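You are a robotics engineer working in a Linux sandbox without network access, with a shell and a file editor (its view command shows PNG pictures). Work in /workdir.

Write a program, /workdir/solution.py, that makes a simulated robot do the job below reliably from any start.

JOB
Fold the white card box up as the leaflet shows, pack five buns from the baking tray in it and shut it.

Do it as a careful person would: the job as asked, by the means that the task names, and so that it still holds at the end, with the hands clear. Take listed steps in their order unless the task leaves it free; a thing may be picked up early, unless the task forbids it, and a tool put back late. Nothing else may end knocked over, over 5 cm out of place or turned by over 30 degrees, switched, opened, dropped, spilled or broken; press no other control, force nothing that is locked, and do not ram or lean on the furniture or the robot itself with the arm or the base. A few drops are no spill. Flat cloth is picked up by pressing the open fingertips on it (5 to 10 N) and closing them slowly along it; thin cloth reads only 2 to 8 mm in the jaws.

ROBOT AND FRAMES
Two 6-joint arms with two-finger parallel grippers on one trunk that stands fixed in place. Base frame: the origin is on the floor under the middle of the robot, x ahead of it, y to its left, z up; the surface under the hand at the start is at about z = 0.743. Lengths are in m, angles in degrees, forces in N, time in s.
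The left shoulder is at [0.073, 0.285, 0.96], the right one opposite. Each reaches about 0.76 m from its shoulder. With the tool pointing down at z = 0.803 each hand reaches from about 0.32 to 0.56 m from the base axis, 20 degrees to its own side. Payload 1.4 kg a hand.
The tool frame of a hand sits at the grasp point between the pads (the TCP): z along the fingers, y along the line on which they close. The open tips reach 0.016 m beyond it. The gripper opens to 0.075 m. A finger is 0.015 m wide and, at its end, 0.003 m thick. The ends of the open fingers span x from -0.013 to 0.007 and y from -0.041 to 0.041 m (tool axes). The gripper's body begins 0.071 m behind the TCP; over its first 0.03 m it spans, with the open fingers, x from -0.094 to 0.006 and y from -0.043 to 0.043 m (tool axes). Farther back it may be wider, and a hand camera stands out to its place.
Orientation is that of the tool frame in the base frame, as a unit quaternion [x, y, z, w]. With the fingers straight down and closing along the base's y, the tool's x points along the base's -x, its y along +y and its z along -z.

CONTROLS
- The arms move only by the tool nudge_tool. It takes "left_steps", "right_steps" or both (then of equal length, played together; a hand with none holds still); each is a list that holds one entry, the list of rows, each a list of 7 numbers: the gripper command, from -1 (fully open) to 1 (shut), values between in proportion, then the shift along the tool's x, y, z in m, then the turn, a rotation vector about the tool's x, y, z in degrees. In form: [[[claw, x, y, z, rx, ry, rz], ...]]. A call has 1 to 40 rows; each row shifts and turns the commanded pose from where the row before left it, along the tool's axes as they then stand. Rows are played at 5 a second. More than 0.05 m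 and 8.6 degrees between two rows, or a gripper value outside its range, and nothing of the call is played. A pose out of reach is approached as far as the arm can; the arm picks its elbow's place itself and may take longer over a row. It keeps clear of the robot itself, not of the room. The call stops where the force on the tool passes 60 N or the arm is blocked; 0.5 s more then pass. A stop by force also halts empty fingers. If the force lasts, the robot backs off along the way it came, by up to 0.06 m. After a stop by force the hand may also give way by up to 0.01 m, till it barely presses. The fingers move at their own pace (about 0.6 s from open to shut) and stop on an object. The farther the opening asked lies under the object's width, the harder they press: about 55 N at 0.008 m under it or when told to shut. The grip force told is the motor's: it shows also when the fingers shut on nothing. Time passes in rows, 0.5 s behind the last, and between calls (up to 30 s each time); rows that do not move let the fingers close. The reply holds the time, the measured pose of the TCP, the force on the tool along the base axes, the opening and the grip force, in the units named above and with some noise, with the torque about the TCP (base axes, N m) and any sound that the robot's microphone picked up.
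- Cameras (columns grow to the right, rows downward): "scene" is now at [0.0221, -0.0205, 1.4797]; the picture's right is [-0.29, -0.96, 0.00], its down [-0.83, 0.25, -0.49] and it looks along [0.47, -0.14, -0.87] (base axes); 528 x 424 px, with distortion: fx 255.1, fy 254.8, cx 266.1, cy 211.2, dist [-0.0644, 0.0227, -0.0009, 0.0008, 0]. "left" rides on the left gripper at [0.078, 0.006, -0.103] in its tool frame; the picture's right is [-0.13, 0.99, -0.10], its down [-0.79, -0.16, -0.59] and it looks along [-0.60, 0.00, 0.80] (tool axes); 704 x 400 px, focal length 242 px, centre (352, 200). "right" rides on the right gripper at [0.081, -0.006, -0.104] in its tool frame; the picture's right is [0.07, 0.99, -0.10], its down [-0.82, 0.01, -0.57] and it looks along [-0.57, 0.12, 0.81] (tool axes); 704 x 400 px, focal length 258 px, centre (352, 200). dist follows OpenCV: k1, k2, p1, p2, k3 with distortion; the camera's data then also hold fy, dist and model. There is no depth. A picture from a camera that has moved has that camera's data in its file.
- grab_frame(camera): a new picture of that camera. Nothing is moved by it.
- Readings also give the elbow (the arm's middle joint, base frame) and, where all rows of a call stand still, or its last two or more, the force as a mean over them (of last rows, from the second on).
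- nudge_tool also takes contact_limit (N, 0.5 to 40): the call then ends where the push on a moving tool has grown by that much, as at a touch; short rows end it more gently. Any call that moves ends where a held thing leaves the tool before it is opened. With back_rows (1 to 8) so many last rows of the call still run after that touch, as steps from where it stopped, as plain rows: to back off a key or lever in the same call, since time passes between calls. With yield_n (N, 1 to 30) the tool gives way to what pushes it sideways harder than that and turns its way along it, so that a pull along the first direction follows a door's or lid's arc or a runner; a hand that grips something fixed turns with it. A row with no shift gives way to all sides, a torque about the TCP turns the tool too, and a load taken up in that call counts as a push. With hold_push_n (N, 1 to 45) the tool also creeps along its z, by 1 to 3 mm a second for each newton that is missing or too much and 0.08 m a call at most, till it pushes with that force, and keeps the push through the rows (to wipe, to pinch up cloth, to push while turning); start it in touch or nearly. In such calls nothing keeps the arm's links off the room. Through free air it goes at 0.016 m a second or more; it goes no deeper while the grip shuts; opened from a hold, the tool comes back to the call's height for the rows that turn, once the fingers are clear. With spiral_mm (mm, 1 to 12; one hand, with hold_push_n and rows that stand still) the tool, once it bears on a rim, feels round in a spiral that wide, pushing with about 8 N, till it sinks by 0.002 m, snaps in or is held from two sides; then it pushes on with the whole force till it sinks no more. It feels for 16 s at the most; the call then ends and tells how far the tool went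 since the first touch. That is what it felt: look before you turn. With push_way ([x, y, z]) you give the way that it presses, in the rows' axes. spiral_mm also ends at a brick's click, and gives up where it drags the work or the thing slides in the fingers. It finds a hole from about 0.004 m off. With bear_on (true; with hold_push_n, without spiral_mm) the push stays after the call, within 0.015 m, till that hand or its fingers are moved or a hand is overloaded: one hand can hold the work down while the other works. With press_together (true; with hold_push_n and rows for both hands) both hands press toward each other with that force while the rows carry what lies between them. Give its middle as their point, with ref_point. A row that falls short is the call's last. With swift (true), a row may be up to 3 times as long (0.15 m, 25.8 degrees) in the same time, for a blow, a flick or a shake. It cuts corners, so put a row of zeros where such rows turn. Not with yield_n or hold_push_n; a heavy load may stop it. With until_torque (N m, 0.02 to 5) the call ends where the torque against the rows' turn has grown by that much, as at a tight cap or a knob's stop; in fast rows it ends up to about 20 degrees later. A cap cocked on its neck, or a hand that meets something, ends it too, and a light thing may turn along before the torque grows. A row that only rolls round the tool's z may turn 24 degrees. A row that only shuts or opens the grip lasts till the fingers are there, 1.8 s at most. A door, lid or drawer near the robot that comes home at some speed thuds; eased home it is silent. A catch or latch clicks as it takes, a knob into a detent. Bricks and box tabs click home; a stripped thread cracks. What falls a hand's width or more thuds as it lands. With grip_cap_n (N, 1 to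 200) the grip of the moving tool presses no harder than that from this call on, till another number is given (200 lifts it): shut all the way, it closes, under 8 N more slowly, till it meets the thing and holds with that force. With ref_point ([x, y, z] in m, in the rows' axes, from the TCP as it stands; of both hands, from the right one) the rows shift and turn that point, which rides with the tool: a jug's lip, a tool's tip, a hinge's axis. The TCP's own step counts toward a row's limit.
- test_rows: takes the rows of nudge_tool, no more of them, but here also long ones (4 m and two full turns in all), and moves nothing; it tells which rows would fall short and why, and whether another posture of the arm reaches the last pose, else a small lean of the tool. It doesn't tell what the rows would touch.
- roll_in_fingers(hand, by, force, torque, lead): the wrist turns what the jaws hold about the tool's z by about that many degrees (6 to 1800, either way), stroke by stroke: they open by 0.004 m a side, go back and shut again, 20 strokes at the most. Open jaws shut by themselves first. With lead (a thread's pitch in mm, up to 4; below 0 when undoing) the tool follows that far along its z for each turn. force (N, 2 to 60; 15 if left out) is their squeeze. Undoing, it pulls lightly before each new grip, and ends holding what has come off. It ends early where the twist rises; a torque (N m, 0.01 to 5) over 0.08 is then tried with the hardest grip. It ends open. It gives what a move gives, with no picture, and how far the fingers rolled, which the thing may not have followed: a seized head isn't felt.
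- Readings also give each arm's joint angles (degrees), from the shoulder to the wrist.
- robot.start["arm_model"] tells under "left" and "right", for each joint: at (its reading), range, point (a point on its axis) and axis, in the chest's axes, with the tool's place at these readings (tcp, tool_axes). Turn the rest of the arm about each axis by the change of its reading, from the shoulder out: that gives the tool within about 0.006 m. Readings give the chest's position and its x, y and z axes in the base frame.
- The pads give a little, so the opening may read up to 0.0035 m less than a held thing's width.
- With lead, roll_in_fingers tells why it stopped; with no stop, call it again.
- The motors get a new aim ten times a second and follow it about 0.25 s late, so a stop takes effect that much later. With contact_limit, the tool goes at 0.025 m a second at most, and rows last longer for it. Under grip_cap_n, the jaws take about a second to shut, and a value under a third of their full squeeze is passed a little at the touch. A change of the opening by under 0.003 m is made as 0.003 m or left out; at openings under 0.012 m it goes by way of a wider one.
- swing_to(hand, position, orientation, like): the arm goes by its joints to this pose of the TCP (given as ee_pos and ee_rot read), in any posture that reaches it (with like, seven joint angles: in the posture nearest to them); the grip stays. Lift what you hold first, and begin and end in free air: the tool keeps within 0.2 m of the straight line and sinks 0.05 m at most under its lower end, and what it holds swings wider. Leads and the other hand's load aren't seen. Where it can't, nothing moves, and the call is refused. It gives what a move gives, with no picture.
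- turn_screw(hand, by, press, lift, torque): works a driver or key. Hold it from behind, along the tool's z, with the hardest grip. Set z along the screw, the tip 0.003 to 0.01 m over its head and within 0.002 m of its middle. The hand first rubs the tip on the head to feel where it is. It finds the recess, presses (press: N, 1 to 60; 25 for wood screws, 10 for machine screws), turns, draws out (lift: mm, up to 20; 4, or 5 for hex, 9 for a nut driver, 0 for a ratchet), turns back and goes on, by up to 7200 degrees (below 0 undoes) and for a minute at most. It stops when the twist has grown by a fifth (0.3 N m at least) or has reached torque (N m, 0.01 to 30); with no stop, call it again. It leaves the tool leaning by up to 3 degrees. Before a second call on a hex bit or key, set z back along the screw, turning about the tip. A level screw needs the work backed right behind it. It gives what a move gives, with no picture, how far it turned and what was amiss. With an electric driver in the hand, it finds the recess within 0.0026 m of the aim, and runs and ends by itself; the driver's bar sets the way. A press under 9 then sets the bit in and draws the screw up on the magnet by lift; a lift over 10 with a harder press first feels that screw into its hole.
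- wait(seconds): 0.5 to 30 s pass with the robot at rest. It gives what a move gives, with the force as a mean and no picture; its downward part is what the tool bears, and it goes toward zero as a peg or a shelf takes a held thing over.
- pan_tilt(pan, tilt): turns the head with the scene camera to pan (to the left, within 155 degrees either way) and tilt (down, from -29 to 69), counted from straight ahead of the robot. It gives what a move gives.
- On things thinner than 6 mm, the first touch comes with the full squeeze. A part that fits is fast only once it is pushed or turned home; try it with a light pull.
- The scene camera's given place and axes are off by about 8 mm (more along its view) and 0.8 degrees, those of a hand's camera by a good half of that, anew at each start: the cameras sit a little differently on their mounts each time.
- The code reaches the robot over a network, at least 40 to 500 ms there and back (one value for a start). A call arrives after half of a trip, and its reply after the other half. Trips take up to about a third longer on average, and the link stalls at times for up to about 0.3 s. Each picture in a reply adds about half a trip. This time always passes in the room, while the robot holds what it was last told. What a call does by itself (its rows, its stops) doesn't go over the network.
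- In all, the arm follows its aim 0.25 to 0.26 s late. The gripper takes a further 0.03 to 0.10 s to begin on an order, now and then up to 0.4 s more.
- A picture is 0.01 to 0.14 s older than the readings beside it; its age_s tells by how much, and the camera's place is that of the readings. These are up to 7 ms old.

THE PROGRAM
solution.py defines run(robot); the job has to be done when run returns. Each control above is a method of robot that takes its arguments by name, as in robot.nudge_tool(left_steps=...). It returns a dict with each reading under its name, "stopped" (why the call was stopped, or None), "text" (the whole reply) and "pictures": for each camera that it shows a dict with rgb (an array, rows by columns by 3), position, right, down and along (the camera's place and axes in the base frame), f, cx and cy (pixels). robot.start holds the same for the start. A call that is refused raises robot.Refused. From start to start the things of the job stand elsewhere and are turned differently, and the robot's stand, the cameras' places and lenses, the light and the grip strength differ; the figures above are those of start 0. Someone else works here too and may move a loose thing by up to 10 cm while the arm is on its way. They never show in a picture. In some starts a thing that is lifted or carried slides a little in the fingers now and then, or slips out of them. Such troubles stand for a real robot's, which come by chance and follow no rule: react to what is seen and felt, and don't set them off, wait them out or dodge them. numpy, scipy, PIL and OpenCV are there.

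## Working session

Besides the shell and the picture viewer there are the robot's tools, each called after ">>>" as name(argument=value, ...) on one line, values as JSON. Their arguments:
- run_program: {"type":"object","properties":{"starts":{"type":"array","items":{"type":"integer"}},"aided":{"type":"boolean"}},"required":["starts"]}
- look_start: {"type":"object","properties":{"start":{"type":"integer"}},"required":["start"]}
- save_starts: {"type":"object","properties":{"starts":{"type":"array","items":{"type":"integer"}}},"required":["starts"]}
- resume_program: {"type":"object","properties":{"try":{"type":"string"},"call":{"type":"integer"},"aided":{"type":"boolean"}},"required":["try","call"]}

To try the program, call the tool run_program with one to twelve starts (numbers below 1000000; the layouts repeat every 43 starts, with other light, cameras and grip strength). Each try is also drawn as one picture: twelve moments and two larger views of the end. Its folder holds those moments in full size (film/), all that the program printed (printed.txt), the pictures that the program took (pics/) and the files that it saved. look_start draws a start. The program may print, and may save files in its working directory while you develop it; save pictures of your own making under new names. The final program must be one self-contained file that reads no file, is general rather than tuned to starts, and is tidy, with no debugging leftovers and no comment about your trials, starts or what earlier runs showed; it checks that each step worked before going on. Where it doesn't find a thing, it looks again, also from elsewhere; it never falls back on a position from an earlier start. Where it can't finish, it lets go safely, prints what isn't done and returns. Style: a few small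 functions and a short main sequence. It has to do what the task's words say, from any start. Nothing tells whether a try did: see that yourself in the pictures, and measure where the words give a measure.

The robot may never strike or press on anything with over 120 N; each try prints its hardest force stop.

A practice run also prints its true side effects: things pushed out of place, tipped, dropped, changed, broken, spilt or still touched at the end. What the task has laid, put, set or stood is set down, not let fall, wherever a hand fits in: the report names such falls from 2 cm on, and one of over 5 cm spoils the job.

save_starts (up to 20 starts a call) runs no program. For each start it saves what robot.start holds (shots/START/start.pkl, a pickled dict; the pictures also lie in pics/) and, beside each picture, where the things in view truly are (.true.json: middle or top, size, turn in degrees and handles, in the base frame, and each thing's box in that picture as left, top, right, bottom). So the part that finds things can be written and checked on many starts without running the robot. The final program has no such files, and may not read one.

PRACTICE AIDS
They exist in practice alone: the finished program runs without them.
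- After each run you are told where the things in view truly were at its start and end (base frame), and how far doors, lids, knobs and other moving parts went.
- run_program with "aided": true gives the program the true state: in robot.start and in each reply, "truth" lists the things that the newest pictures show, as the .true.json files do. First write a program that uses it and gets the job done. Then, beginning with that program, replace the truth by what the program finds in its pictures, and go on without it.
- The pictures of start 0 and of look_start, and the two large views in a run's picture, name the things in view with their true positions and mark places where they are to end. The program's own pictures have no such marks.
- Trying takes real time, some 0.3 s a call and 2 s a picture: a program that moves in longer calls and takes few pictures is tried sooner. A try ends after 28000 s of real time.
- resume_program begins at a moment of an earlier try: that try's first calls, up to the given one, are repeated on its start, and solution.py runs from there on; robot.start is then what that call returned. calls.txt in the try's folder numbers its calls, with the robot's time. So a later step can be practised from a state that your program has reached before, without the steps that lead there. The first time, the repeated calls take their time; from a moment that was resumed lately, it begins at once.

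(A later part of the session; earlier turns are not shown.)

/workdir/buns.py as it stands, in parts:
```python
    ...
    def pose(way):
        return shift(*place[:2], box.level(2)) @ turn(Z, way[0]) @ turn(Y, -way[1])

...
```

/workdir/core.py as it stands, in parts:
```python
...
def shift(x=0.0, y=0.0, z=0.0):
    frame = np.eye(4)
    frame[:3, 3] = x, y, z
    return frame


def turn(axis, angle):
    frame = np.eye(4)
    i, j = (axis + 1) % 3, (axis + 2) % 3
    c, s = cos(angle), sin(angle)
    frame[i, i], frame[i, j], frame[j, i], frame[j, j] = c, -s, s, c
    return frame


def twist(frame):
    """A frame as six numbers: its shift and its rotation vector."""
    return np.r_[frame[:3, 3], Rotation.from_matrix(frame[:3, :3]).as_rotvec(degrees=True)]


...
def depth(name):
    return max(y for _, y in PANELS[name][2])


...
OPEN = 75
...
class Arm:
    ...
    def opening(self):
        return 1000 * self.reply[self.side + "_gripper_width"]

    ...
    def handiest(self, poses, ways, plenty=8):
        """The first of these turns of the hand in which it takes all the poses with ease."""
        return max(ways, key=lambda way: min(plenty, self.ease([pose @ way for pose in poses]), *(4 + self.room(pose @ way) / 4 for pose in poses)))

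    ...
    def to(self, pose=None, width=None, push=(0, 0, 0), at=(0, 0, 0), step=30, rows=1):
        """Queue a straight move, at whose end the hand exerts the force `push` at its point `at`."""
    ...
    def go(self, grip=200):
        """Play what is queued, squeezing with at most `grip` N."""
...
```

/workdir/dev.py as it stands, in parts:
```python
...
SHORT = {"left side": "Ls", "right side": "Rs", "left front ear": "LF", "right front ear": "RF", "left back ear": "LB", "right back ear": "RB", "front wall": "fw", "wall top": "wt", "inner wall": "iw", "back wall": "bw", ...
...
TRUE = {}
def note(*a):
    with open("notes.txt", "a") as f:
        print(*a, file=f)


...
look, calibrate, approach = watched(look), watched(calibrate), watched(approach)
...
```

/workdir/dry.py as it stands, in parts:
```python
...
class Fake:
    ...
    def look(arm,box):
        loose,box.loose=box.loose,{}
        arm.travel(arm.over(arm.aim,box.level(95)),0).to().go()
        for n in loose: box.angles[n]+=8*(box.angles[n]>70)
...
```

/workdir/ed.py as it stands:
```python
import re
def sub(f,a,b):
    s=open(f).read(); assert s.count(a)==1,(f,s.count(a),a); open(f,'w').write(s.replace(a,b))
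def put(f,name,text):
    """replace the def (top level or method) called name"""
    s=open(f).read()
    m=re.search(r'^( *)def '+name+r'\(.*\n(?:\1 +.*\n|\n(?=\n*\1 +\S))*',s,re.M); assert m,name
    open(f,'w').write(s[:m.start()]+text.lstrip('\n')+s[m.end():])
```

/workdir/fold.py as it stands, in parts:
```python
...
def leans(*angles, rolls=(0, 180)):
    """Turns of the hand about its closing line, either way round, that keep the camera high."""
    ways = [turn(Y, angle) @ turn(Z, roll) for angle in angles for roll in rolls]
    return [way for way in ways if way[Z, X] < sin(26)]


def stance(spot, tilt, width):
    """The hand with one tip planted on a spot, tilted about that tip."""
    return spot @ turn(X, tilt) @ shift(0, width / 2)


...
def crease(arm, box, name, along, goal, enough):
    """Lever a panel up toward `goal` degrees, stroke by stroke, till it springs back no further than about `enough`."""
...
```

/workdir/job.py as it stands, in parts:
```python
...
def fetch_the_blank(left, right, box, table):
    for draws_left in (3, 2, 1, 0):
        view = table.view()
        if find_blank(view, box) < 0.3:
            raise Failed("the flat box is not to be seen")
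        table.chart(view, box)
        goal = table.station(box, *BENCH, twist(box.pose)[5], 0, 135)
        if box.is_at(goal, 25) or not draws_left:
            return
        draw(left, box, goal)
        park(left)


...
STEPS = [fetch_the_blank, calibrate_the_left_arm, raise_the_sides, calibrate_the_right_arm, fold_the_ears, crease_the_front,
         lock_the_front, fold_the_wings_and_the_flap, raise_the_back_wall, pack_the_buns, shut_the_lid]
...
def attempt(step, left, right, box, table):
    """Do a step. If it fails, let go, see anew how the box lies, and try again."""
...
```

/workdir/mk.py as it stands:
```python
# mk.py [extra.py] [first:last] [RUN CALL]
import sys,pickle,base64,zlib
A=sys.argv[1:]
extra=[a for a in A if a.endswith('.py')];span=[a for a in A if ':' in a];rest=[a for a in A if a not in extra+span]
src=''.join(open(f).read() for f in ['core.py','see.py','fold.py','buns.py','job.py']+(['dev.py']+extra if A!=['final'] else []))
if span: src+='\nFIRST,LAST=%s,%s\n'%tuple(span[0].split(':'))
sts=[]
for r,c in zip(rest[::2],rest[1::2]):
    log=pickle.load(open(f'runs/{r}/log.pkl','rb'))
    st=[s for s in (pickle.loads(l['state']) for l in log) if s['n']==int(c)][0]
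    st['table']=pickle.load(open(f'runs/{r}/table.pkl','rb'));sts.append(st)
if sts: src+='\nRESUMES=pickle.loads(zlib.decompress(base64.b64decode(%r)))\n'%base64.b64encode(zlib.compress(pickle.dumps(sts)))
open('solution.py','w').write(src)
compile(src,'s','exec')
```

```bash
cd /workdir && cat > x8.py <<'E'


LADDER = [(3, 13, 44, .12), (4, 30, 44, .12), (6, 45, 44, .12), (6, 45, 53, .1), (8, 55, 53, .1), (6, 45, 53, .18), (6, 45, 50, .26), (6, 45, 48, .34)]


def trial(arm, box, name, along, way, c, cap, press, inward, dip=2.5):
    inside = 67 - depth(name)

    def hand(tilt, width):
        return stance(box.crease(name) @ shift(along, -inside, 1.5), tilt, width) @ way

    def move(tilt, width, claw, inward=inward, press=press):
        push = box.crease(name)[:3, :3] @ [0, -inward * press, -press]
        return arm.to(hand(tilt, width), claw, push, (0, -way[Y, Y] * width / 2, 0), rows=3)

    tilt, out = -dip, []
    approach(arm, box, shift(z=25) @ hand(tilt, OPEN))
    arm.to(shift(z=10) @ hand(tilt, OPEN)).to(hand(tilt, OPEN), step=4)
    move(tilt, OPEN, OPEN, inward=0).go()
    result = "OK"
    for tilt, closing, grip in [(-dip, 20, 11), (0, 12 if arm.opening() > 68 else 6, min(cap, 16)), (3, c, cap), (7, c, cap), (11, c, cap)]:
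        move(tilt, min(67, arm.opening()), arm.opening() - closing, min(inward, .12) if tilt < 1 else inward).go(grip)
        off = (inv(box.crease(name)) @ (arm.pose() - arm.aim))[Y, 3]
        out.append(f"{arm.opening():.0f}g{arm.reply['left_grasp_force']:.0f}:{TRUE[name]['now']:.0f}({off:.0f})")
        F = arm.reply["left_force"]
        if norm((arm.pose() - arm.aim)[:2, 3]) > 30:
            result = "SKID"
            break
        if arm.opening() - arm.width < 1.2 and arm.reply['left_grasp_force'] < 4:
            result = "lost"
            break
    note("@@", SHORT[name], c, press, inward, result, *out[1:], np.round(F).astype(int))
    arm.to(width=OPEN, rows=3).to(shift(z=15) @ arm.aim).go()
    return result


def main(L, R, box, table):
    for step in STEPS[:2]:
        attempt(step, L, R, box, table)
    for name, along in ("left side", 30), ("right side", -30), ("left lid wing", 100), ("lid flap", 0):
        for level in LADDER:
            spot = box.crease(name) @ shift(along, -25, 1.5)
            poses = [stance(spot, -5, OPEN), stance(spot, 0, OPEN) @ shift(z=80), stance(spot, 32, OPEN), stance(spot, 32, 20)]
            way = L.handiest(poses, [way @ turn(Y, -5) @ shift(-15) for way in leans(0, 10, -10, 20, -20)], 4)
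            try:
                result = trial(L, box, name, along, way, *level)
            except Failed as e:
                note("@@", SHORT[name], level, e)
                result = "SKID"
                L.to(width=OPEN, rows=3).to(shift(z=15) @ L.aim).go()
            if result == "SKID":
                look(L, box)
            if result == "OK":
                break
E
python3 - <<'E'
from ed import *
sub('job.py',"twist(box.pose)[5], 0, 135)","twist(box.pose)[5], 0, 105)")
E
python3 mk.py x8.py
```

```text
(no output)
```

>>> run_program(starts=[46,52,48,70,56,62], aided=true)

```text
start 46: the program ran to its end; ended at 394 s after 298 calls; force stops 0; side effects: none; picture: runs/095_start46/film.png
truly, at the start (base frame, m): white card box middle [0.416, 0.175, 0.737], turned -8.0 degrees; bun middle [0.55, -0.149, 0.752], turned -165.0 degrees; white card box inside top [0.416, 0.177, 0.739], turned -8.0 degrees; bun middle [0.525, -0.237, 0.752], turned -57.0 degrees; bun middle [0.385, -0.113, 0.752], turned 35.0 degrees; bun middle [0.375, -0.187, 0.752], turned -66.0 degrees; bun middle [0.455, -0.175, 0.752], turned -95.0 degrees; baking tray middle [0.468, -0.169, 0.741], turned 68.0 degrees; white card box left front ear middle [0.284, 0.071, 0.737], turned to -0.0 degrees (shut 90.0, open 0.0); white card box inner wall middle [0.391, 0.001, 0.737], turned to 0.0 degrees (shut 90.0, open 0.0); white card box wall top middle [0.395, 0.028, 0.737], turned to -0.0 degrees (shut 90.0, open 0.0); white card box front wall middle [0.399, 0.055, 0.737], turned to -0.0 degrees (shut 90.0, open 0.0); white card box left side middle [0.301, 0.192, 0.737], turned to 0.0 degrees (shut 90.0, open 0.0); white card box right front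 ear middle [0.514, 0.038, 0.737], turned to -0.0 degrees (shut 90.0, open 0.0); white card box left back ear middle [0.318, 0.311, 0.737], turned to 0.0 degrees (shut 90.0, open 0.0); white card box right side middle [0.531, 0.159, 0.737], turned to 0.0 degrees (shut 90.0, open 0.0)
truly, at the end (base frame, m): white card box middle [0.398, 0.19, 0.737], turned -9.0 degrees; bun middle [0.525, -0.237, 0.752], turned -57.0 degrees; bun middle [0.375, -0.187, 0.752], turned -66.0 degrees; white card box lid flap middle [0.453, 0.534, 0.739], turned to 5.2 degrees (shut 90.0, open 0.0); white card box lid middle [0.435, 0.424, 0.737], turned to 0.0 degrees (shut 90.0, open 0.0); white card box left lid wing middle [0.331, 0.444, 0.739], turned to 4.6 degrees (shut 90.0, open 0.0); white card box right lid wing middle [0.541, 0.41, 0.737], turned to 0.1 degrees (shut 90.0, open 0.0); white card box back wall middle [0.417, 0.309, 0.737], turned to -0.0 degrees (shut 90.0, open 0.0); white card box right back ear middle [0.531, 0.29, 0.737], turned to 0.1 degrees (shut 90.0, open 0.0); white card box right side middle [0.512, 0.171, 0.737], turned to 0.1 degrees (shut 90.0, open 0.0); clay bird middle [0.625, 0.832, 0.771], turned -177.0 degrees; thin candle middle [0.714, 0.836, 0.779], turned -87.0 degrees; ornament block middle [0.618, 0.927, 0.748], turned -87.0 degrees
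truly, parts that move: white card box left front ear turns from 90 (shut) to 0 (open) degrees: -0 at the start, -0 to -0 on the way, -0 at the end; white card box inner wall turns from 90 (shut) to 0 (open) degrees: 0 at the start, 0 to 0 on the way, 0 at the end; white card box wall top turns from 90 (shut) to 0 (open) degrees: -0 at the start, -0.1 to -0 on the way, -0.1 at the end; white card box front wall turns from 90 (shut) to 0 (open) degrees: -0 at the start, -0 to 0.3 on the way, 0.2 at the end; white card box left side turns from 90 (shut) to 0 (open) degrees: 0 at the start, 0 to 16.8 on the way, 1 at the end; white card box right front ear turns from 90 (shut) to 0 (open) degrees: -0 at the start, -0 to 0.8 on the way, 0.7 at the end; white card box left back ear turns from 90 (shut) to 0 (open) degrees: 0 at the start, 0 to 0.1 on the way, 0 at the end; white card box right side turns from 90 (shut) to 0 (open) degrees: 0 at the start, 0 to 13.1 on the way, 0.1 at the end

start 52: the program ran to its end; ended at 344 s after 274 calls; force stops 0; side effects: none; picture: runs/095_start52/film.png
truly, at the start (base frame, m): white card box middle [0.345, 0.06, 0.748], turned 8.0 degrees; bun middle [0.412, -0.223, 0.764], turned 169.0 degrees; white card box inside top [0.345, 0.061, 0.749], turned 8.0 degrees; bun middle [0.418, -0.314, 0.764], turned 125.0 degrees; bun middle [0.236, -0.291, 0.764], turned 11.0 degrees; bun middle [0.312, -0.252, 0.764], turned 65.0 degrees; bun middle [0.248, -0.2, 0.764], turned -1.0 degrees; white card box left side middle [0.23, 0.044, 0.748], turned to 0.0 degrees (shut 90.0, open 0.0); baking tray middle [0.32, -0.26, 0.751], turned 81.0 degrees; white card box left front ear middle [0.247, -0.077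, 0.748], turned to -0.0 degrees (shut 90.0, open 0.0); white card box front wall middle [0.361, -0.06, 0.748], turned to -0.0 degrees (shut 90.0, open 0.0); white card box wall top middle [0.365, -0.088, 0.748], turned to -0.0 degrees (shut 90.0, open 0.0); white card box inner wall middle [0.369, -0.115, 0.748], turned to 0.0 degrees (shut 90.0, open 0.0); white card box left back ear middle [0.215, 0.164, 0.748], turned to 0.0 degrees (shut 90.0, open 0.0); white card box back wall middle [0.33, 0.18, 0.748], turned to -0.0 degrees (shut 90.0, open 0.0); white card box right side middle [0.461, 0.075, 0.748], turned to 0.0 degrees (shut 90.0, open 0.0)
truly, at the end (base frame, m): white card box middle [0.394, 0.245, 0.748], turned 7.0 degrees; bun middle [0.412, -0.223, 0.764], turned 169.0 degrees; bun middle [0.418, -0.314, 0.764], turned 125.0 degrees; bun middle [0.236, -0.291, 0.764], turned 11.0 degrees; bun middle [0.312, -0.252, 0.764], turned 65.0 degrees; white card box lid flap middle [0.349, 0.591, 0.749], turned to 4.1 degrees (shut 90.0, open 0.0); white card box lid middle [0.364, 0.481, 0.748], turned to 0.0 degrees (shut 90.0, open 0.0); white card box left lid wing middle [0.258, 0.47, 0.748], turned to 0.2 degrees (shut 90.0, open 0.0); white card box right lid wing middle [0.468, 0.497, 0.748], turned to 0.1 degrees (shut 90.0, open 0.0); white card box back wall middle [0.378, 0.366, 0.748], turned to -0.0 degrees (shut 90.0, open 0.0); white card box right back ear middle [0.493, 0.38, 0.748], turned to 0.3 degrees (shut 90.0, open 0.0); clay flower middle [0.553, 0.809, 0.775], turned -94.0 degrees; baking tray middle [0.32, -0.26, 0.751], turned 81.0 degrees; ornament block middle [0.637, 0.773, 0.758], turned -94.0 degrees; white card box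 right side middle [0.509, 0.26, 0.748], turned to 0.3 degrees (shut 90.0, open 0.0); clay flower middle [0.558, 0.868, 0.775], turned -94.0 degrees
truly, parts that move: white card box left side turns from 90 (shut) to 0 (open) degrees: 0 at the start, 0 to 17.5 on the way, 2 at the end; white card box left front ear turns from 90 (shut) to 0 (open) degrees: -0 at the start, -0 to 0.1 on the way, 0.1 at the end; white card box front wall turns from 90 (shut) to 0 (open) degrees: -0 at the start, -0 to 0.4 on the way, 0.4 at the end; white card box wall top turns from 90 (shut) to 0 (open) degrees: -0 at the start, -0 to -0 on the way, 0 at the end; white card box inner wall turns from 90 (shut) to 0 (open) degrees: 0 at the start, 0 to 0 on the way, -0 at the end; white card box left back ear turns from 90 (shut) to 0 (open) degrees: 0 at the start, 0 to 0.1 on the way, 0.1 at the end; white card box back wall turns from 90 (shut) to 0 (open) degrees: -0 at the start, -0.1 to 0.1 on the way, -0 at the end; white card box right side turns from 90 (shut) to 0 (open) degrees: 0 at the start, 0 to 12.9 on the way, 0.3 at the end

start 48: the program ran to its end; ended at 245 s after 210 calls; force stops 0; side effects: none; picture: runs/095_start48/film.png
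truly, at the start (base frame, m): white card box middle [0.449, 0.182, 0.736], turned -11.0 degrees; bun middle [0.556, -0.263, 0.751], turned 27.0 degrees; white card box inside top [0.449, 0.184, 0.738], turned -11.0 degrees; bun middle [0.488, -0.229, 0.751], turned 160.0 degrees; bun middle [0.401, -0.189, 0.751], turned -146.0 degrees; bun middle [0.505, -0.32, 0.751], turned 109.0 degrees; bun middle [0.468, -0.129, 0.751], turned -154.0 degrees; white card box left front ear middle [0.311, 0.084, 0.736], turned to -0.0 degrees (shut 90.0, open 0.0); white card box front wall middle [0.425, 0.063, 0.736], turned to -0.0 degrees (shut 90.0, open 0.0); white card box wall top middle [0.42, 0.036, 0.736], turned to -0.0 degrees (shut 90.0, open 0.0); white card box inner wall middle [0.415, 0.009, 0.736], turned to 0.0 degrees (shut 90.0, open 0.0); white card box left side middle [0.335, 0.205, 0.736], turned to -0.0 degrees (shut 90.0, open 0.0); white card box right front ear middle [0.539, 0.04, 0.736], turned to -0.0 degrees (shut 90.0, open 0.0); white card box left back ear middle [0.358, 0.323, 0.736], turned to 0.0 degrees (shut 90.0, open 0.0); white card box right side middle [0.563, 0.16, 0.736], turned to 0.0 degrees (shut 90.0, open 0.0); white card box back wall middle [0.472, 0.301, 0.736], turned to -0.0 degrees (shut 90.0, open 0.0)
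truly, at the end (base frame, m): bun middle [0.556, -0.263, 0.751], turned 27.0 degrees; bun middle [0.488, -0.229, 0.751], turned 160.0 degrees; bun middle [0.505, -0.32, 0.751], turned 109.0 degrees; white card box left lid wing middle [0.525, 0.501, 0.736], turned to 0.4 degrees (shut 90.0, open 0.0); white card box lid middle [0.629, 0.48, 0.736], turned to 0.0 degrees (shut 90.0, open 0.0); white card box lid flap middle [0.648, 0.59, 0.736], turned to 0.1 degrees (shut 90.0, open 0.0); white card box right lid wing middle [0.734, 0.466, 0.736], turned to 0.0 degrees (shut 90.0, open 0.0); clay flower middle [0.637, 0.776, 0.764], turned -91.0 degrees; baking tray middle [0.482, -0.221, 0.739], turned 39.0 degrees; clay bird middle [0.729, 0.775, 0.769], turned 179.0 degrees; clay flower middle [0.637, 0.838, 0.764], turned -91.0 degrees
truly, parts that move: white card box left front ear turns from 90 (shut) to 0 (open) degrees: -0 at the start, -0 to -0 on the way, 0 at the end; white card box front wall turns from 90 (shut) to 0 (open) degrees: -0 at the start, -0 to 0.7 on the way, 0.6 at the end; white card box wall top turns from 90 (shut) to 0 (open) degrees: -0 at the start, -0 to -0 on the way, 0 at the end; white card box inner wall turns from 90 (shut) to 0 (open) degrees: 0 at the start, 0 to 0 on the way, -0 at the end; white card box left side turns from 90 (shut) to 0 (open) degrees: -0 at the start, -0 to 18.7 on the way, 3.1 at the end; white card box right front ear turns from 90 (shut) to 0 (open) degrees: -0 at the start, -0 to 0.1 on the way, 0.1 at the end; white card box left back ear turns from 90 (shut) to 0 (open) degrees: 0 at the start, 0 to 0 on the way, 0 at the end; white card box right side turns from 90 (shut) to 0 (open) degrees: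 0 at the start, 0 to 0.1 on the way, 0.1 at the end

start 70: the program ran to its end; ended at 78 s after 54 calls; force stops 0; side effects: none; picture: runs/095_start70/film.png
truly, at the start (base frame, m): white card box middle [0.477, -0.01, 0.743], turned 2.0 degrees; bun middle [0.469, -0.294, 0.76], turned 42.0 degrees; white card box inside top [0.477, -0.008, 0.745], turned 2.0 degrees; bun middle [0.545, -0.338, 0.76], turned 58.0 degrees; bun middle [0.578, -0.41, 0.76], turned -52.0 degrees; bun middle [0.549, -0.26, 0.76], turned 71.0 degrees; bun middle [0.5, -0.432, 0.76], turned -132.0 degrees; white card box left side middle [0.361, -0.015, 0.743], turned to 0.0 degrees (shut 90.0, open 0.0); white card box left back ear middle [0.356, 0.106, 0.743], turned to 0.0 degrees (shut 90.0, open 0.0); white card box left front ear middle [0.366, -0.137, 0.743], turned to -0.0 degrees (shut 90.0, open 0.0); white card box back wall middle [0.472, 0.111, 0.743], turned to -0.0 degrees (shut 90.0, open 0.0); white card box left lid wing middle [0.361, 0.226, 0.743], turned to 0.0 degrees (shut 90.0, open 0.0); white card box front wall middle [0.482, -0.131, 0.743], turned to -0.0 degrees (shut 90.0, open 0.0); white card box wall top middle [0.483, -0.159, 0.743], turned to -0.0 degrees (shut 90.0, open 0.0); white card box inner wall middle [0.484, -0.186, 0.743], turned to 0.0 degrees (shut 90.0, open 0.0); white card box lid middle [0.467, 0.227, 0.743], turned to 0.0 degrees (shut 90.0, open 0.0)
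truly, at the end (base frame, m): white card box middle [0.481, 0.188, 0.743], turned 6.0 degrees; bun middle [0.469, -0.294, 0.76], turned 42.0 degrees; white card box inside top [0.481, 0.189, 0.745], turned 6.0 degrees; bun middle [0.545, -0.338, 0.76], turned 58.0 degrees; bun middle [0.578, -0.41, 0.76], turned -52.0 degrees; bun middle [0.549, -0.26, 0.76], turned 71.0 degrees; bun middle [0.5, -0.432, 0.76], turned -132.0 degrees; white card box right side middle [0.597, 0.201, 0.743], turned to 0.0 degrees (shut 90.0, open 0.0); white card box right back ear middle [0.583, 0.321, 0.743], turned to 0.0 degrees (shut 90.0, open 0.0); white card box back wall middle [0.468, 0.308, 0.743], turned to 0.0 degrees (shut 90.0, open 0.0); white card box left side middle [0.366, 0.175, 0.744], turned to 3.2 degrees (shut 90.0, open 0.0); white card box lid middle [0.455, 0.423, 0.743], turned to -0.0 degrees (shut 90.0, open 0.0); white card box left back ear middle [0.353, 0.294, 0.744], turned to 0.0 degrees (shut 90.0, open 0.0); white card box left lid wing middle [0.349, 0.415, 0.743], turned to 0.0 degrees (shut 90.0, open 0.0); card box leaflet middle [0.876, -0.044, 0.874], turned -101.0 degrees; baking tray middle [0.525, -0.35, 0.747], turned 4.0 degrees
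truly, parts that move: white card box left side turns from 90 (shut) to 0 (open) degrees: 0 at the start, 0 to 19.3 on the way, 3.2 at the end; white card box left back ear turns from 90 (shut) to 0 (open) degrees: 0 at the start, 0 to 0 on the way, 0 at the end; white card box left front ear turns from 90 (shut) to 0 (open) degrees: -0 at the start, -0 to -0 on the way, 0 at the end; white card box back wall turns from 90 (shut) to 0 (open) degrees: -0 at the start, -0 to -0 on the way, 0 at the end; white card box left lid wing turns from 90 (shut) to 0 (open) degrees: 0 at the start, 0 to 0 on the way, 0 at the end; white card box front wall turns from 90 (shut) to 0 (open) degrees: -0 at the start, -0 to -0 on the way, 0 at the end; white card box wall top turns from 90 (shut) to 0 (open) degrees: -0 at the start, -0 to -0 on the way, 0 at the end; white card box inner wall turns from 90 (shut) to 0 (open) degrees: 0 at the start, 0 to 0 on the way, 0 at the end
raceback (most recent call last):
  File "solution.py", line 1321, in run
    main(L, R, G["box"], table)
    ~~~~^^^^^^^^^^^^^^^^^^^^^^^
  File "solution.py", line 1448, in main
    L.to(width=OPEN, rows=3).to(shift(z=15) @ L.aim).go()
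    ~~~~^^^^^^^^^^^^^^^^^^^^
  File "solution.py", line 244, in to
    self.fail("can't reach its work")
    ~~~~~~~~~^^^^^^^^^^^^^^^^^^^^^^^^
  File "solution.py", line 1389, in _fail
    real(arm, why)
    ~~~~^^^^^^^^^^
  File "solution.py", line 162, in fail
    raise Failed(f"the {self.side} arm {why}")
<run_path>.Failed: the left arm can't reach its work

start 56: the program ran to its end; ended at 293 s after 248 calls; force stops 0; side effects: none; picture: runs/095_start56/film.png
truly, at the start (base frame, m): white card box middle [0.37, 0.163, 0.739], turned -11.0 degrees; bun middle [0.341, -0.181, 0.756], turned 89.0 degrees; white card box inside top [0.37, 0.165, 0.741], turned -11.0 degrees; bun middle [0.499, -0.116, 0.756], turned -33.0 degrees; bun middle [0.341, -0.257, 0.756], turned -26.0 degrees; bun middle [0.419, -0.216, 0.756], turned -32.0 degrees; bun middle [0.504, -0.203, 0.756], turned 133.0 degrees; white card box front wall middle [0.346, 0.044, 0.739], turned to -0.0 degrees (shut 90.0, open 0.0); white card box wall top middle [0.341, 0.017, 0.739], turned to -0.0 degrees (shut 90.0, open 0.0); white card box left front ear middle [0.232, 0.065, 0.739], turned to -0.0 degrees (shut 90.0, open 0.0); white card box inner wall middle [0.336, -0.01, 0.739], turned to 0.0 degrees (shut 90.0, open 0.0); baking tray middle [0.42, -0.19, 0.743], turned 107.0 degrees; white card box left side middle [0.256, 0.185, 0.739], turned to 0.0 degrees (shut 90.0, open 0.0); white card box right front ear middle [0.46, 0.021, 0.739], turned to -0.0 degrees (shut 90.0, open 0.0); white card box right side middle [0.484, 0.141, 0.739], turned to 0.0 degrees (shut 90.0, open 0.0); white card box back wall middle [0.393, 0.282, 0.739], turned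 to -0.0 degrees (shut 90.0, open 0.0)
truly, at the end (base frame, m): bun middle [0.419, -0.216, 0.756], turned -32.0 degrees; bun middle [0.504, -0.203, 0.756], turned 133.0 degrees; white card box left lid wing middle [0.515, 0.516, 0.739], turned to 0.2 degrees (shut 90.0, open 0.0); white card box back wall middle [0.61, 0.388, 0.739], turned to -0.0 degrees (shut 90.0, open 0.0); white card box lid middle [0.62, 0.504, 0.739], turned to 0.0 degrees (shut 90.0, open 0.0); white card box lid flap middle [0.63, 0.615, 0.739], turned to 0.1 degrees (shut 90.0, open 0.0); white card box right back ear middle [0.725, 0.377, 0.739], turned to 0.1 degrees (shut 90.0, open 0.0); white card box right lid wing middle [0.726, 0.497, 0.739], turned to 0.0 degrees (shut 90.0, open 0.0); clay flower middle [0.564, 0.786, 0.766], turned -94.0 degrees; baking tray middle [0.42, -0.19, 0.743], turned 107.0 degrees
truly, parts that move: white card box front wall turns from 90 (shut) to 0 (open) degrees: -0 at the start, -0 to 0.3 on the way, 0.3 at the end; white card box wall top turns from 90 (shut) to 0 (open) degrees: -0 at the start, -0 to -0 on the way, -0 at the end; white card box left front ear turns from 90 (shut) to 0 (open) degrees: -0 at the start, -0 to -0 on the way, 0 at the end; white card box inner wall turns from 90 (shut) to 0 (open) degrees: 0 at the start, 0 to 0 on the way, -0 at the end; white card box left side turns from 90 (shut) to 0 (open) degrees: 0 at the start, 0 to 14 on the way, 0.2 at the end; white card box right front ear turns from 90 (shut) to 0 (open) degrees: -0 at the start, -0 to -0 on the way, 0 at the end; white card box right side turns from 90 (shut) to 0 (open) degrees: 0 at the start, 0 to 0.1 on the way, 0.1 at the end; white card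 box back wall turns from 90 (shut) to 0 (open) degrees: -0 at the start, -0.1 to 0.1 on the way, -0 at the end

start 62: the program ran to its end; ended at 127 s after 104 calls; force stops 0; side effects: none; picture: runs/095_start62/film.png
truly, at the start (base frame, m): white card box middle [0.448, 0.194, 0.734], turned -9.0 degrees; bun middle [0.431, -0.177, 0.75], turned -90.0 degrees; white card box inside top [0.448, 0.195, 0.735], turned -9.0 degrees; bun middle [0.501, -0.066, 0.75], turned 133.0 degrees; bun middle [0.395, -0.237, 0.75], turned 120.0 degrees; bun middle [0.344, -0.173, 0.75], turned -24.0 degrees; bun middle [0.544, -0.149, 0.75], turned 126.0 degrees; baking tray middle [0.441, -0.152, 0.738], turned -60.0 degrees; white card box left front ear middle [0.313, 0.092, 0.734], turned to -0.0 degrees (shut 90.0, open 0.0); white card box inner wall middle [0.419, 0.019, 0.734], turned to 0.0 degrees (shut 90.0, open 0.0); white card box left side middle [0.333, 0.213, 0.734], turned to 0.0 degrees (shut 90.0, open 0.0); white card box wall top middle [0.423, 0.047, 0.734], turned to -0.0 degrees (shut 90.0, open 0.0); white card box front wall middle [0.428, 0.074, 0.734], turned to -0.0 degrees (shut 90.0, open 0.0); white card box right front ear middle [0.542, 0.054, 0.734], turned to -0.0 degrees (shut 90.0, open 0.0); white card box left back ear middle [0.353, 0.332, 0.734], turned to 0.0 degrees (shut 90.0, open 0.0); white card box back wall middle [0.467, 0.313, 0.734], turned to -0.0 degrees (shut 90.0, open 0.0)
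truly, at the end (base frame, m): white card box middle [0.421, 0.271, 0.734], turned -9.0 degrees; bun middle [0.431, -0.177, 0.75], turned -90.0 degrees; bun middle [0.395, -0.237, 0.75], turned 120.0 degrees; white card box lid flap middle [0.476, 0.615, 0.735], turned to 4.2 degrees (shut 90.0, open 0.0); white card box lid middle [0.458, 0.505, 0.734], turned to 0.0 degrees (shut 90.0, open 0.0); white card box left lid wing middle [0.354, 0.525, 0.735], turned to 4.4 degrees (shut 90.0, open 0.0); white card box right lid wing middle [0.564, 0.492, 0.734], turned to 0.0 degrees (shut 90.0, open 0.0); white card box back wall middle [0.44, 0.391, 0.734], turned to -0.0 degrees (shut 90.0, open 0.0); white card box right back ear middle [0.554, 0.372, 0.735], turned to 0.0 degrees (shut 90.0, open 0.0); clay bird middle [0.625, 0.844, 0.767], turned -180.0 degrees; thin candle middle [0.712, 0.845, 0.775], turned -90.0 degrees; white card box right side middle [0.536, 0.253, 0.735], turned to 2.4 degrees (shut 90.0, open 0.0); ornament block middle [0.622, 0.937, 0.744], turned -90.0 degrees
truly, parts that move: white card box left front ear turns from 90 (shut) to 0 (open) degrees: -0 at the start, -0 to -0 on the way, 0 at the end; white card box inner wall turns from 90 (shut) to 0 (open) degrees: 0 at the start, 0 to 0 on the way, 0 at the end; white card box left side turns from 90 (shut) to 0 (open) degrees: 0 at the start, 0 to 17.9 on the way, 2.6 at the end; white card box wall top turns from 90 (shut) to 0 (open) degrees: -0 at the start, -0 to -0 on the way, 0 at the end; white card box front wall turns from 90 (shut) to 0 (open) degrees: -0 at the start, -0 to 0.1 on the way, 0.1 at the end; white card box right front ear turns from 90 (shut) to 0 (open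) degrees: -0 at the start, -0 to -0 on the way, 0 at the end; white card box left back ear turns from 90 (shut) to 0 (open) degrees: 0 at the start, 0 to 0 on the way, 0 at the end; white card box back wall turns from 90 (shut) to 0 (open) degrees: -0 at the start, -0.1 to 0.1 on the way, -0 at the end
```

```bash
cd /workdir; for d in runs/095*; do echo $d; grep '@@' $d/notes.txt | sed 's/  */ /g; s/@@ //'; done
```

```text
runs/095_start46
Ls 3 44 0.12 lost 66g13:3(8) 65g13:8(7) 65g10:13(6) 62g0:0(2) [-7 2 42]
Ls 4 44 0.12 OK 64g11:4(9) 63g15:8(9) 62g13:13(8) 61g14:17(6) [-7 2 42]
Rs 3 44 0.12 lost 60g15:3(-5) 60g14:8(-4) 60g12:13(-5) 56g0:0(-6) [ 5 -2 27]
Rs 4 44 0.12 lost 59g12:4(-3) 58g14:8(-3) 56g12:13(-2) 51g0:0(-1) [ 7 -1 27]
Rs 6 44 0.12 lost 61g13:3(-6) 57g11:7(-4) 53g10:12(-1) 46g0:0(2) [ 6 -1 24]
Rs 6 53 0.1 lost 62g12:3(-6) 58g12:7(-4) 54g11:12(-2) 47g0:0(0) [ 5 -1 27]
Rs 8 53 0.1 lost 62g14:3(-6) 56g13:7(-4) 47g0:1(-1) [ 5 -1 31]
Rs 6 53 0.18 lost 61g12:4(-5) 57g12:8(-4) 53g9:12(-1) 46g0:0(2) [ 8 -2 25]
Rs 6 50 0.26 lost 61g10:4(-3) 56g10:7(-5) 52g9:12(-0) 45g0:0(2) [10 -2 23]
Rs 6 48 0.34 lost 63g12:3(-6) 58g12:7(-7) 54g7:11(-2) 47g0:0(-0) [ 8 -2 20]
Lw 3 44 0.12 lost 66g14:3(7) 65g12:8(6) 62g0:1(4) [-6 4 41]
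Lw 4 44 0.12 OK 64g13:3(8) 63g16:9(8) 63g14:15(7) 62g10:20(6) [-7 2 41]
fl 3 44 0.12 lost 65g13:4(-6) 65g12:8(-7) 62g0:1(-9) [ 4 6 41]
fl 4 44 0.12 OK 66g13:5(-7) 65g16:10(-7) 65g14:15(-7) 64g10:22(-8) [ 4 8 38]
runs/095_start48
Ls 3 44 0.12 SKID 65g10:3(4) 64g10:4(-7) 64g12:4(-26) 62g10:1(-54) [-4 1 31]
Ls 4 44 0.12 SKID 65g15:5(9) 65g16:6(-1) 64g11:5(-25) 62g12:2(-55) [-3 1 33]
Ls 6 44 0.12 SKID 64g15:5(9) 63g32:8(4) 61g20:8(-15) 59g23:6(-37) [-3 2 35]
Ls 6 53 0.1 OK 68g16:4(8) 67g32:9(7) 67g30:14(6) 66g28:19(4) [-7 3 42]
Rs (3, 13, 44, 0.12) the left arm can't reach its work
Rs (4, 30, 44, 0.12) the left arm can't reach its work
Rs (6, 45, 44, 0.12) the left arm can't reach its work
Rs (6, 45, 53, 0.1) the left arm can't reach its work
Rs (8, 55, 53, 0.1) the left arm can't reach its work
Rs (6, 45, 53, 0.18) the left arm can't reach its work
Rs (6, 45, 50, 0.26) the left arm can't reach its work
Rs (6, 45, 48, 0.34) the left arm can't reach its work
Lw 3 44 0.12 OK 66g13:1(2) 66g13:2(-7) 66g13:5(-14) 66g12:7(-27) [-7 1 34]
fl (3, 13, 44, 0.12) the left arm can't reach its work
fl (4, 30, 44, 0.12) the left arm can't reach its work
fl (6, 45, 44, 0.12) the left arm can't reach its work
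fl (6, 45, 53, 0.1) the left arm can't reach its work
fl (8, 55, 53, 0.1) the left arm can't reach its work
fl (6, 45, 53, 0.18) the left arm can't reach its work
fl (6, 45, 50, 0.26) the left arm can't reach its work
fl (6, 45, 48, 0.34) the left arm can't reach its work
runs/095_start52
Ls 3 44 0.12 lost 66g12:3(11) 65g11:7(9) 65g10:12(6) 61g0:0(4) [-4 -2 38]
Ls 4 44 0.12 lost 64g13:4(12) 63g17:8(11) 63g14:13(9) 58g0:0(4) [-7 0 40]
Ls 6 44 0.12 OK 65g14:4(11) 62g14:7(10) 59g14:13(11) 55g14:17(11) [-8 1 40]
Rs 3 44 0.12 lost 62g13:4(-3) 62g12:7(-4) 62g11:13(-5) 58g0:0(-7) [ 6 0 29]
Rs 4 44 0.12 lost 63g13:4(-1) 62g15:8(-3) 62g13:12(-3) 58g0:0(-5) [ 4 0 31]
Rs 6 44 0.12 lost 64g13:4(-2) 60g15:8(-3) 57g14:13(-1) 50g0:0(-2) [ 6 0 29]
Rs 6 53 0.1 lost 64g14:4(-2) 62g15:8(-2) 58g14:13(-1) 51g0:0(0) [ 6 0 30]
Rs 8 53 0.1 lost 65g13:4(-3) 61g15:8(-3) 53g12:12(-1) 44g0:0(2) [ 6 -1 30]
Rs 6 53 0.18 OK 64g15:4(-3) 60g12:3(-18) 56g9:5(-25) 52g12:10(-24) [ 6 -1 31]
Lw 3 44 0.12 OK 50g12:0(-12) 50g14:3(-10) 50g13:8(-10) 50g11:13(-12) [-8 0 38]
fl 3 44 0.12 lost 65g11:5(-4) 65g14:8(-4) 61g0:0(-7) [ 4 8 38]
fl 4 44 0.12 lost 67g15:4(-5) 66g14:8(-6) 62g0:0(-8) [ 1 7 38]
fl 6 44 0.12 lost 65g14:4(-4) 62g15:7(-3) 55g0:0(-3) [ 2 9 40]
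fl 6 53 0.1 OK 66g15:4(-5) 63g19:9(-5) 60g17:14(-4) 57g13:20(-3) [-2 7 44]
runs/095_start56
Ls 3 44 0.12 SKID 66g13:3(6) 66g12:6(2) 65g8:6(-16) 63g8:3(-46) [-4 0 31]
Ls 4 44 0.12 SKID 66g13:4(5) 66g21:6(-3) 64g10:5(-23) 61g9:3(-51) [-4 0 32]
Ls 6 44 0.12 SKID 66g11:5(10) 65g32:8(7) 62g14:9(-9) 57g7:6(-35) [-6 1 35]
Ls 6 53 0.1 OK 66g13:4(12) 66g32:9(9) 66g29:14(8) 63g16:13(-8) [-8 2 48]
Rs (3, 13, 44, 0.12) the left arm can't reach its work
Rs (4, 30, 44, 0.12) the left arm can't reach its work
Rs (6, 45, 44, 0.12) the left arm can't reach its work
Rs (6, 45, 53, 0.1) the left arm can't reach its work
Rs (8, 55, 53, 0.1) the left arm can't reach its work
Rs (6, 45, 53, 0.18) the left arm can't reach its work
Rs (6, 45, 50, 0.26) the left arm can't reach its work
Rs (6, 45, 48, 0.34) the left arm can't reach its work
Lw 3 44 0.12 SKID 66g13:3(8) 66g12:5(-0) 66g11:7(-14) 66g12:8(-30) [-7 1 35]
Lw 4 44 0.12 SKID 68g9:1(3) 68g22:4(-4) 67g18:6(-16) 66g14:6(-32) [-6 2 37]
Lw 6 44 0.12 OK 70g15:3(3) 67g14:4(-2) 64g14:8(-10) 61g19:10(-23) [-6 0 36]
fl (3, 13, 44, 0.12) the left arm can't reach its work
fl (4, 30, 44, 0.12) the left arm can't reach its work
fl (6, 45, 44, 0.12) the left arm can't reach its work
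fl (6, 45, 53, 0.1) the left arm can't reach its work
fl (8, 55, 53, 0.1) the left arm can't reach its work
fl (6, 45, 53, 0.18) the left arm can't reach its work
fl (6, 45, 50, 0.26) the left arm can't reach its work
fl (6, 45, 48, 0.34) the left arm can't reach its work
runs/095_start62
Ls 3 44 0.12 OK 64g15:4(10) 64g15:8(7) 64g13:13(6) 63g16:18(5) [-6 1 37]
Rs 3 44 0.12 OK 64g9:4(-4) 63g8:8(-5) 63g14:13(-5) 63g12:18(-6) [ 7 -1 27]
Lw 3 44 0.12 OK 65g15:3(8) 65g14:7(7) 65g11:14(6) 64g16:20(5) [-7 2 39]
fl 3 44 0.12 OK 64g12:4(-2) 64g16:9(-3) 63g14:15(-4) 63g12:20(-4) [ 3 6 26]
runs/095_start70
Ls 3 44 0.12 OK 67g14:4(8) 66g13:8(6) 66g11:14(5) 65g13:19(4) [-7 -1 39]
Rs (3, 13, 44, 0.12) the left arm can't reach its work
```

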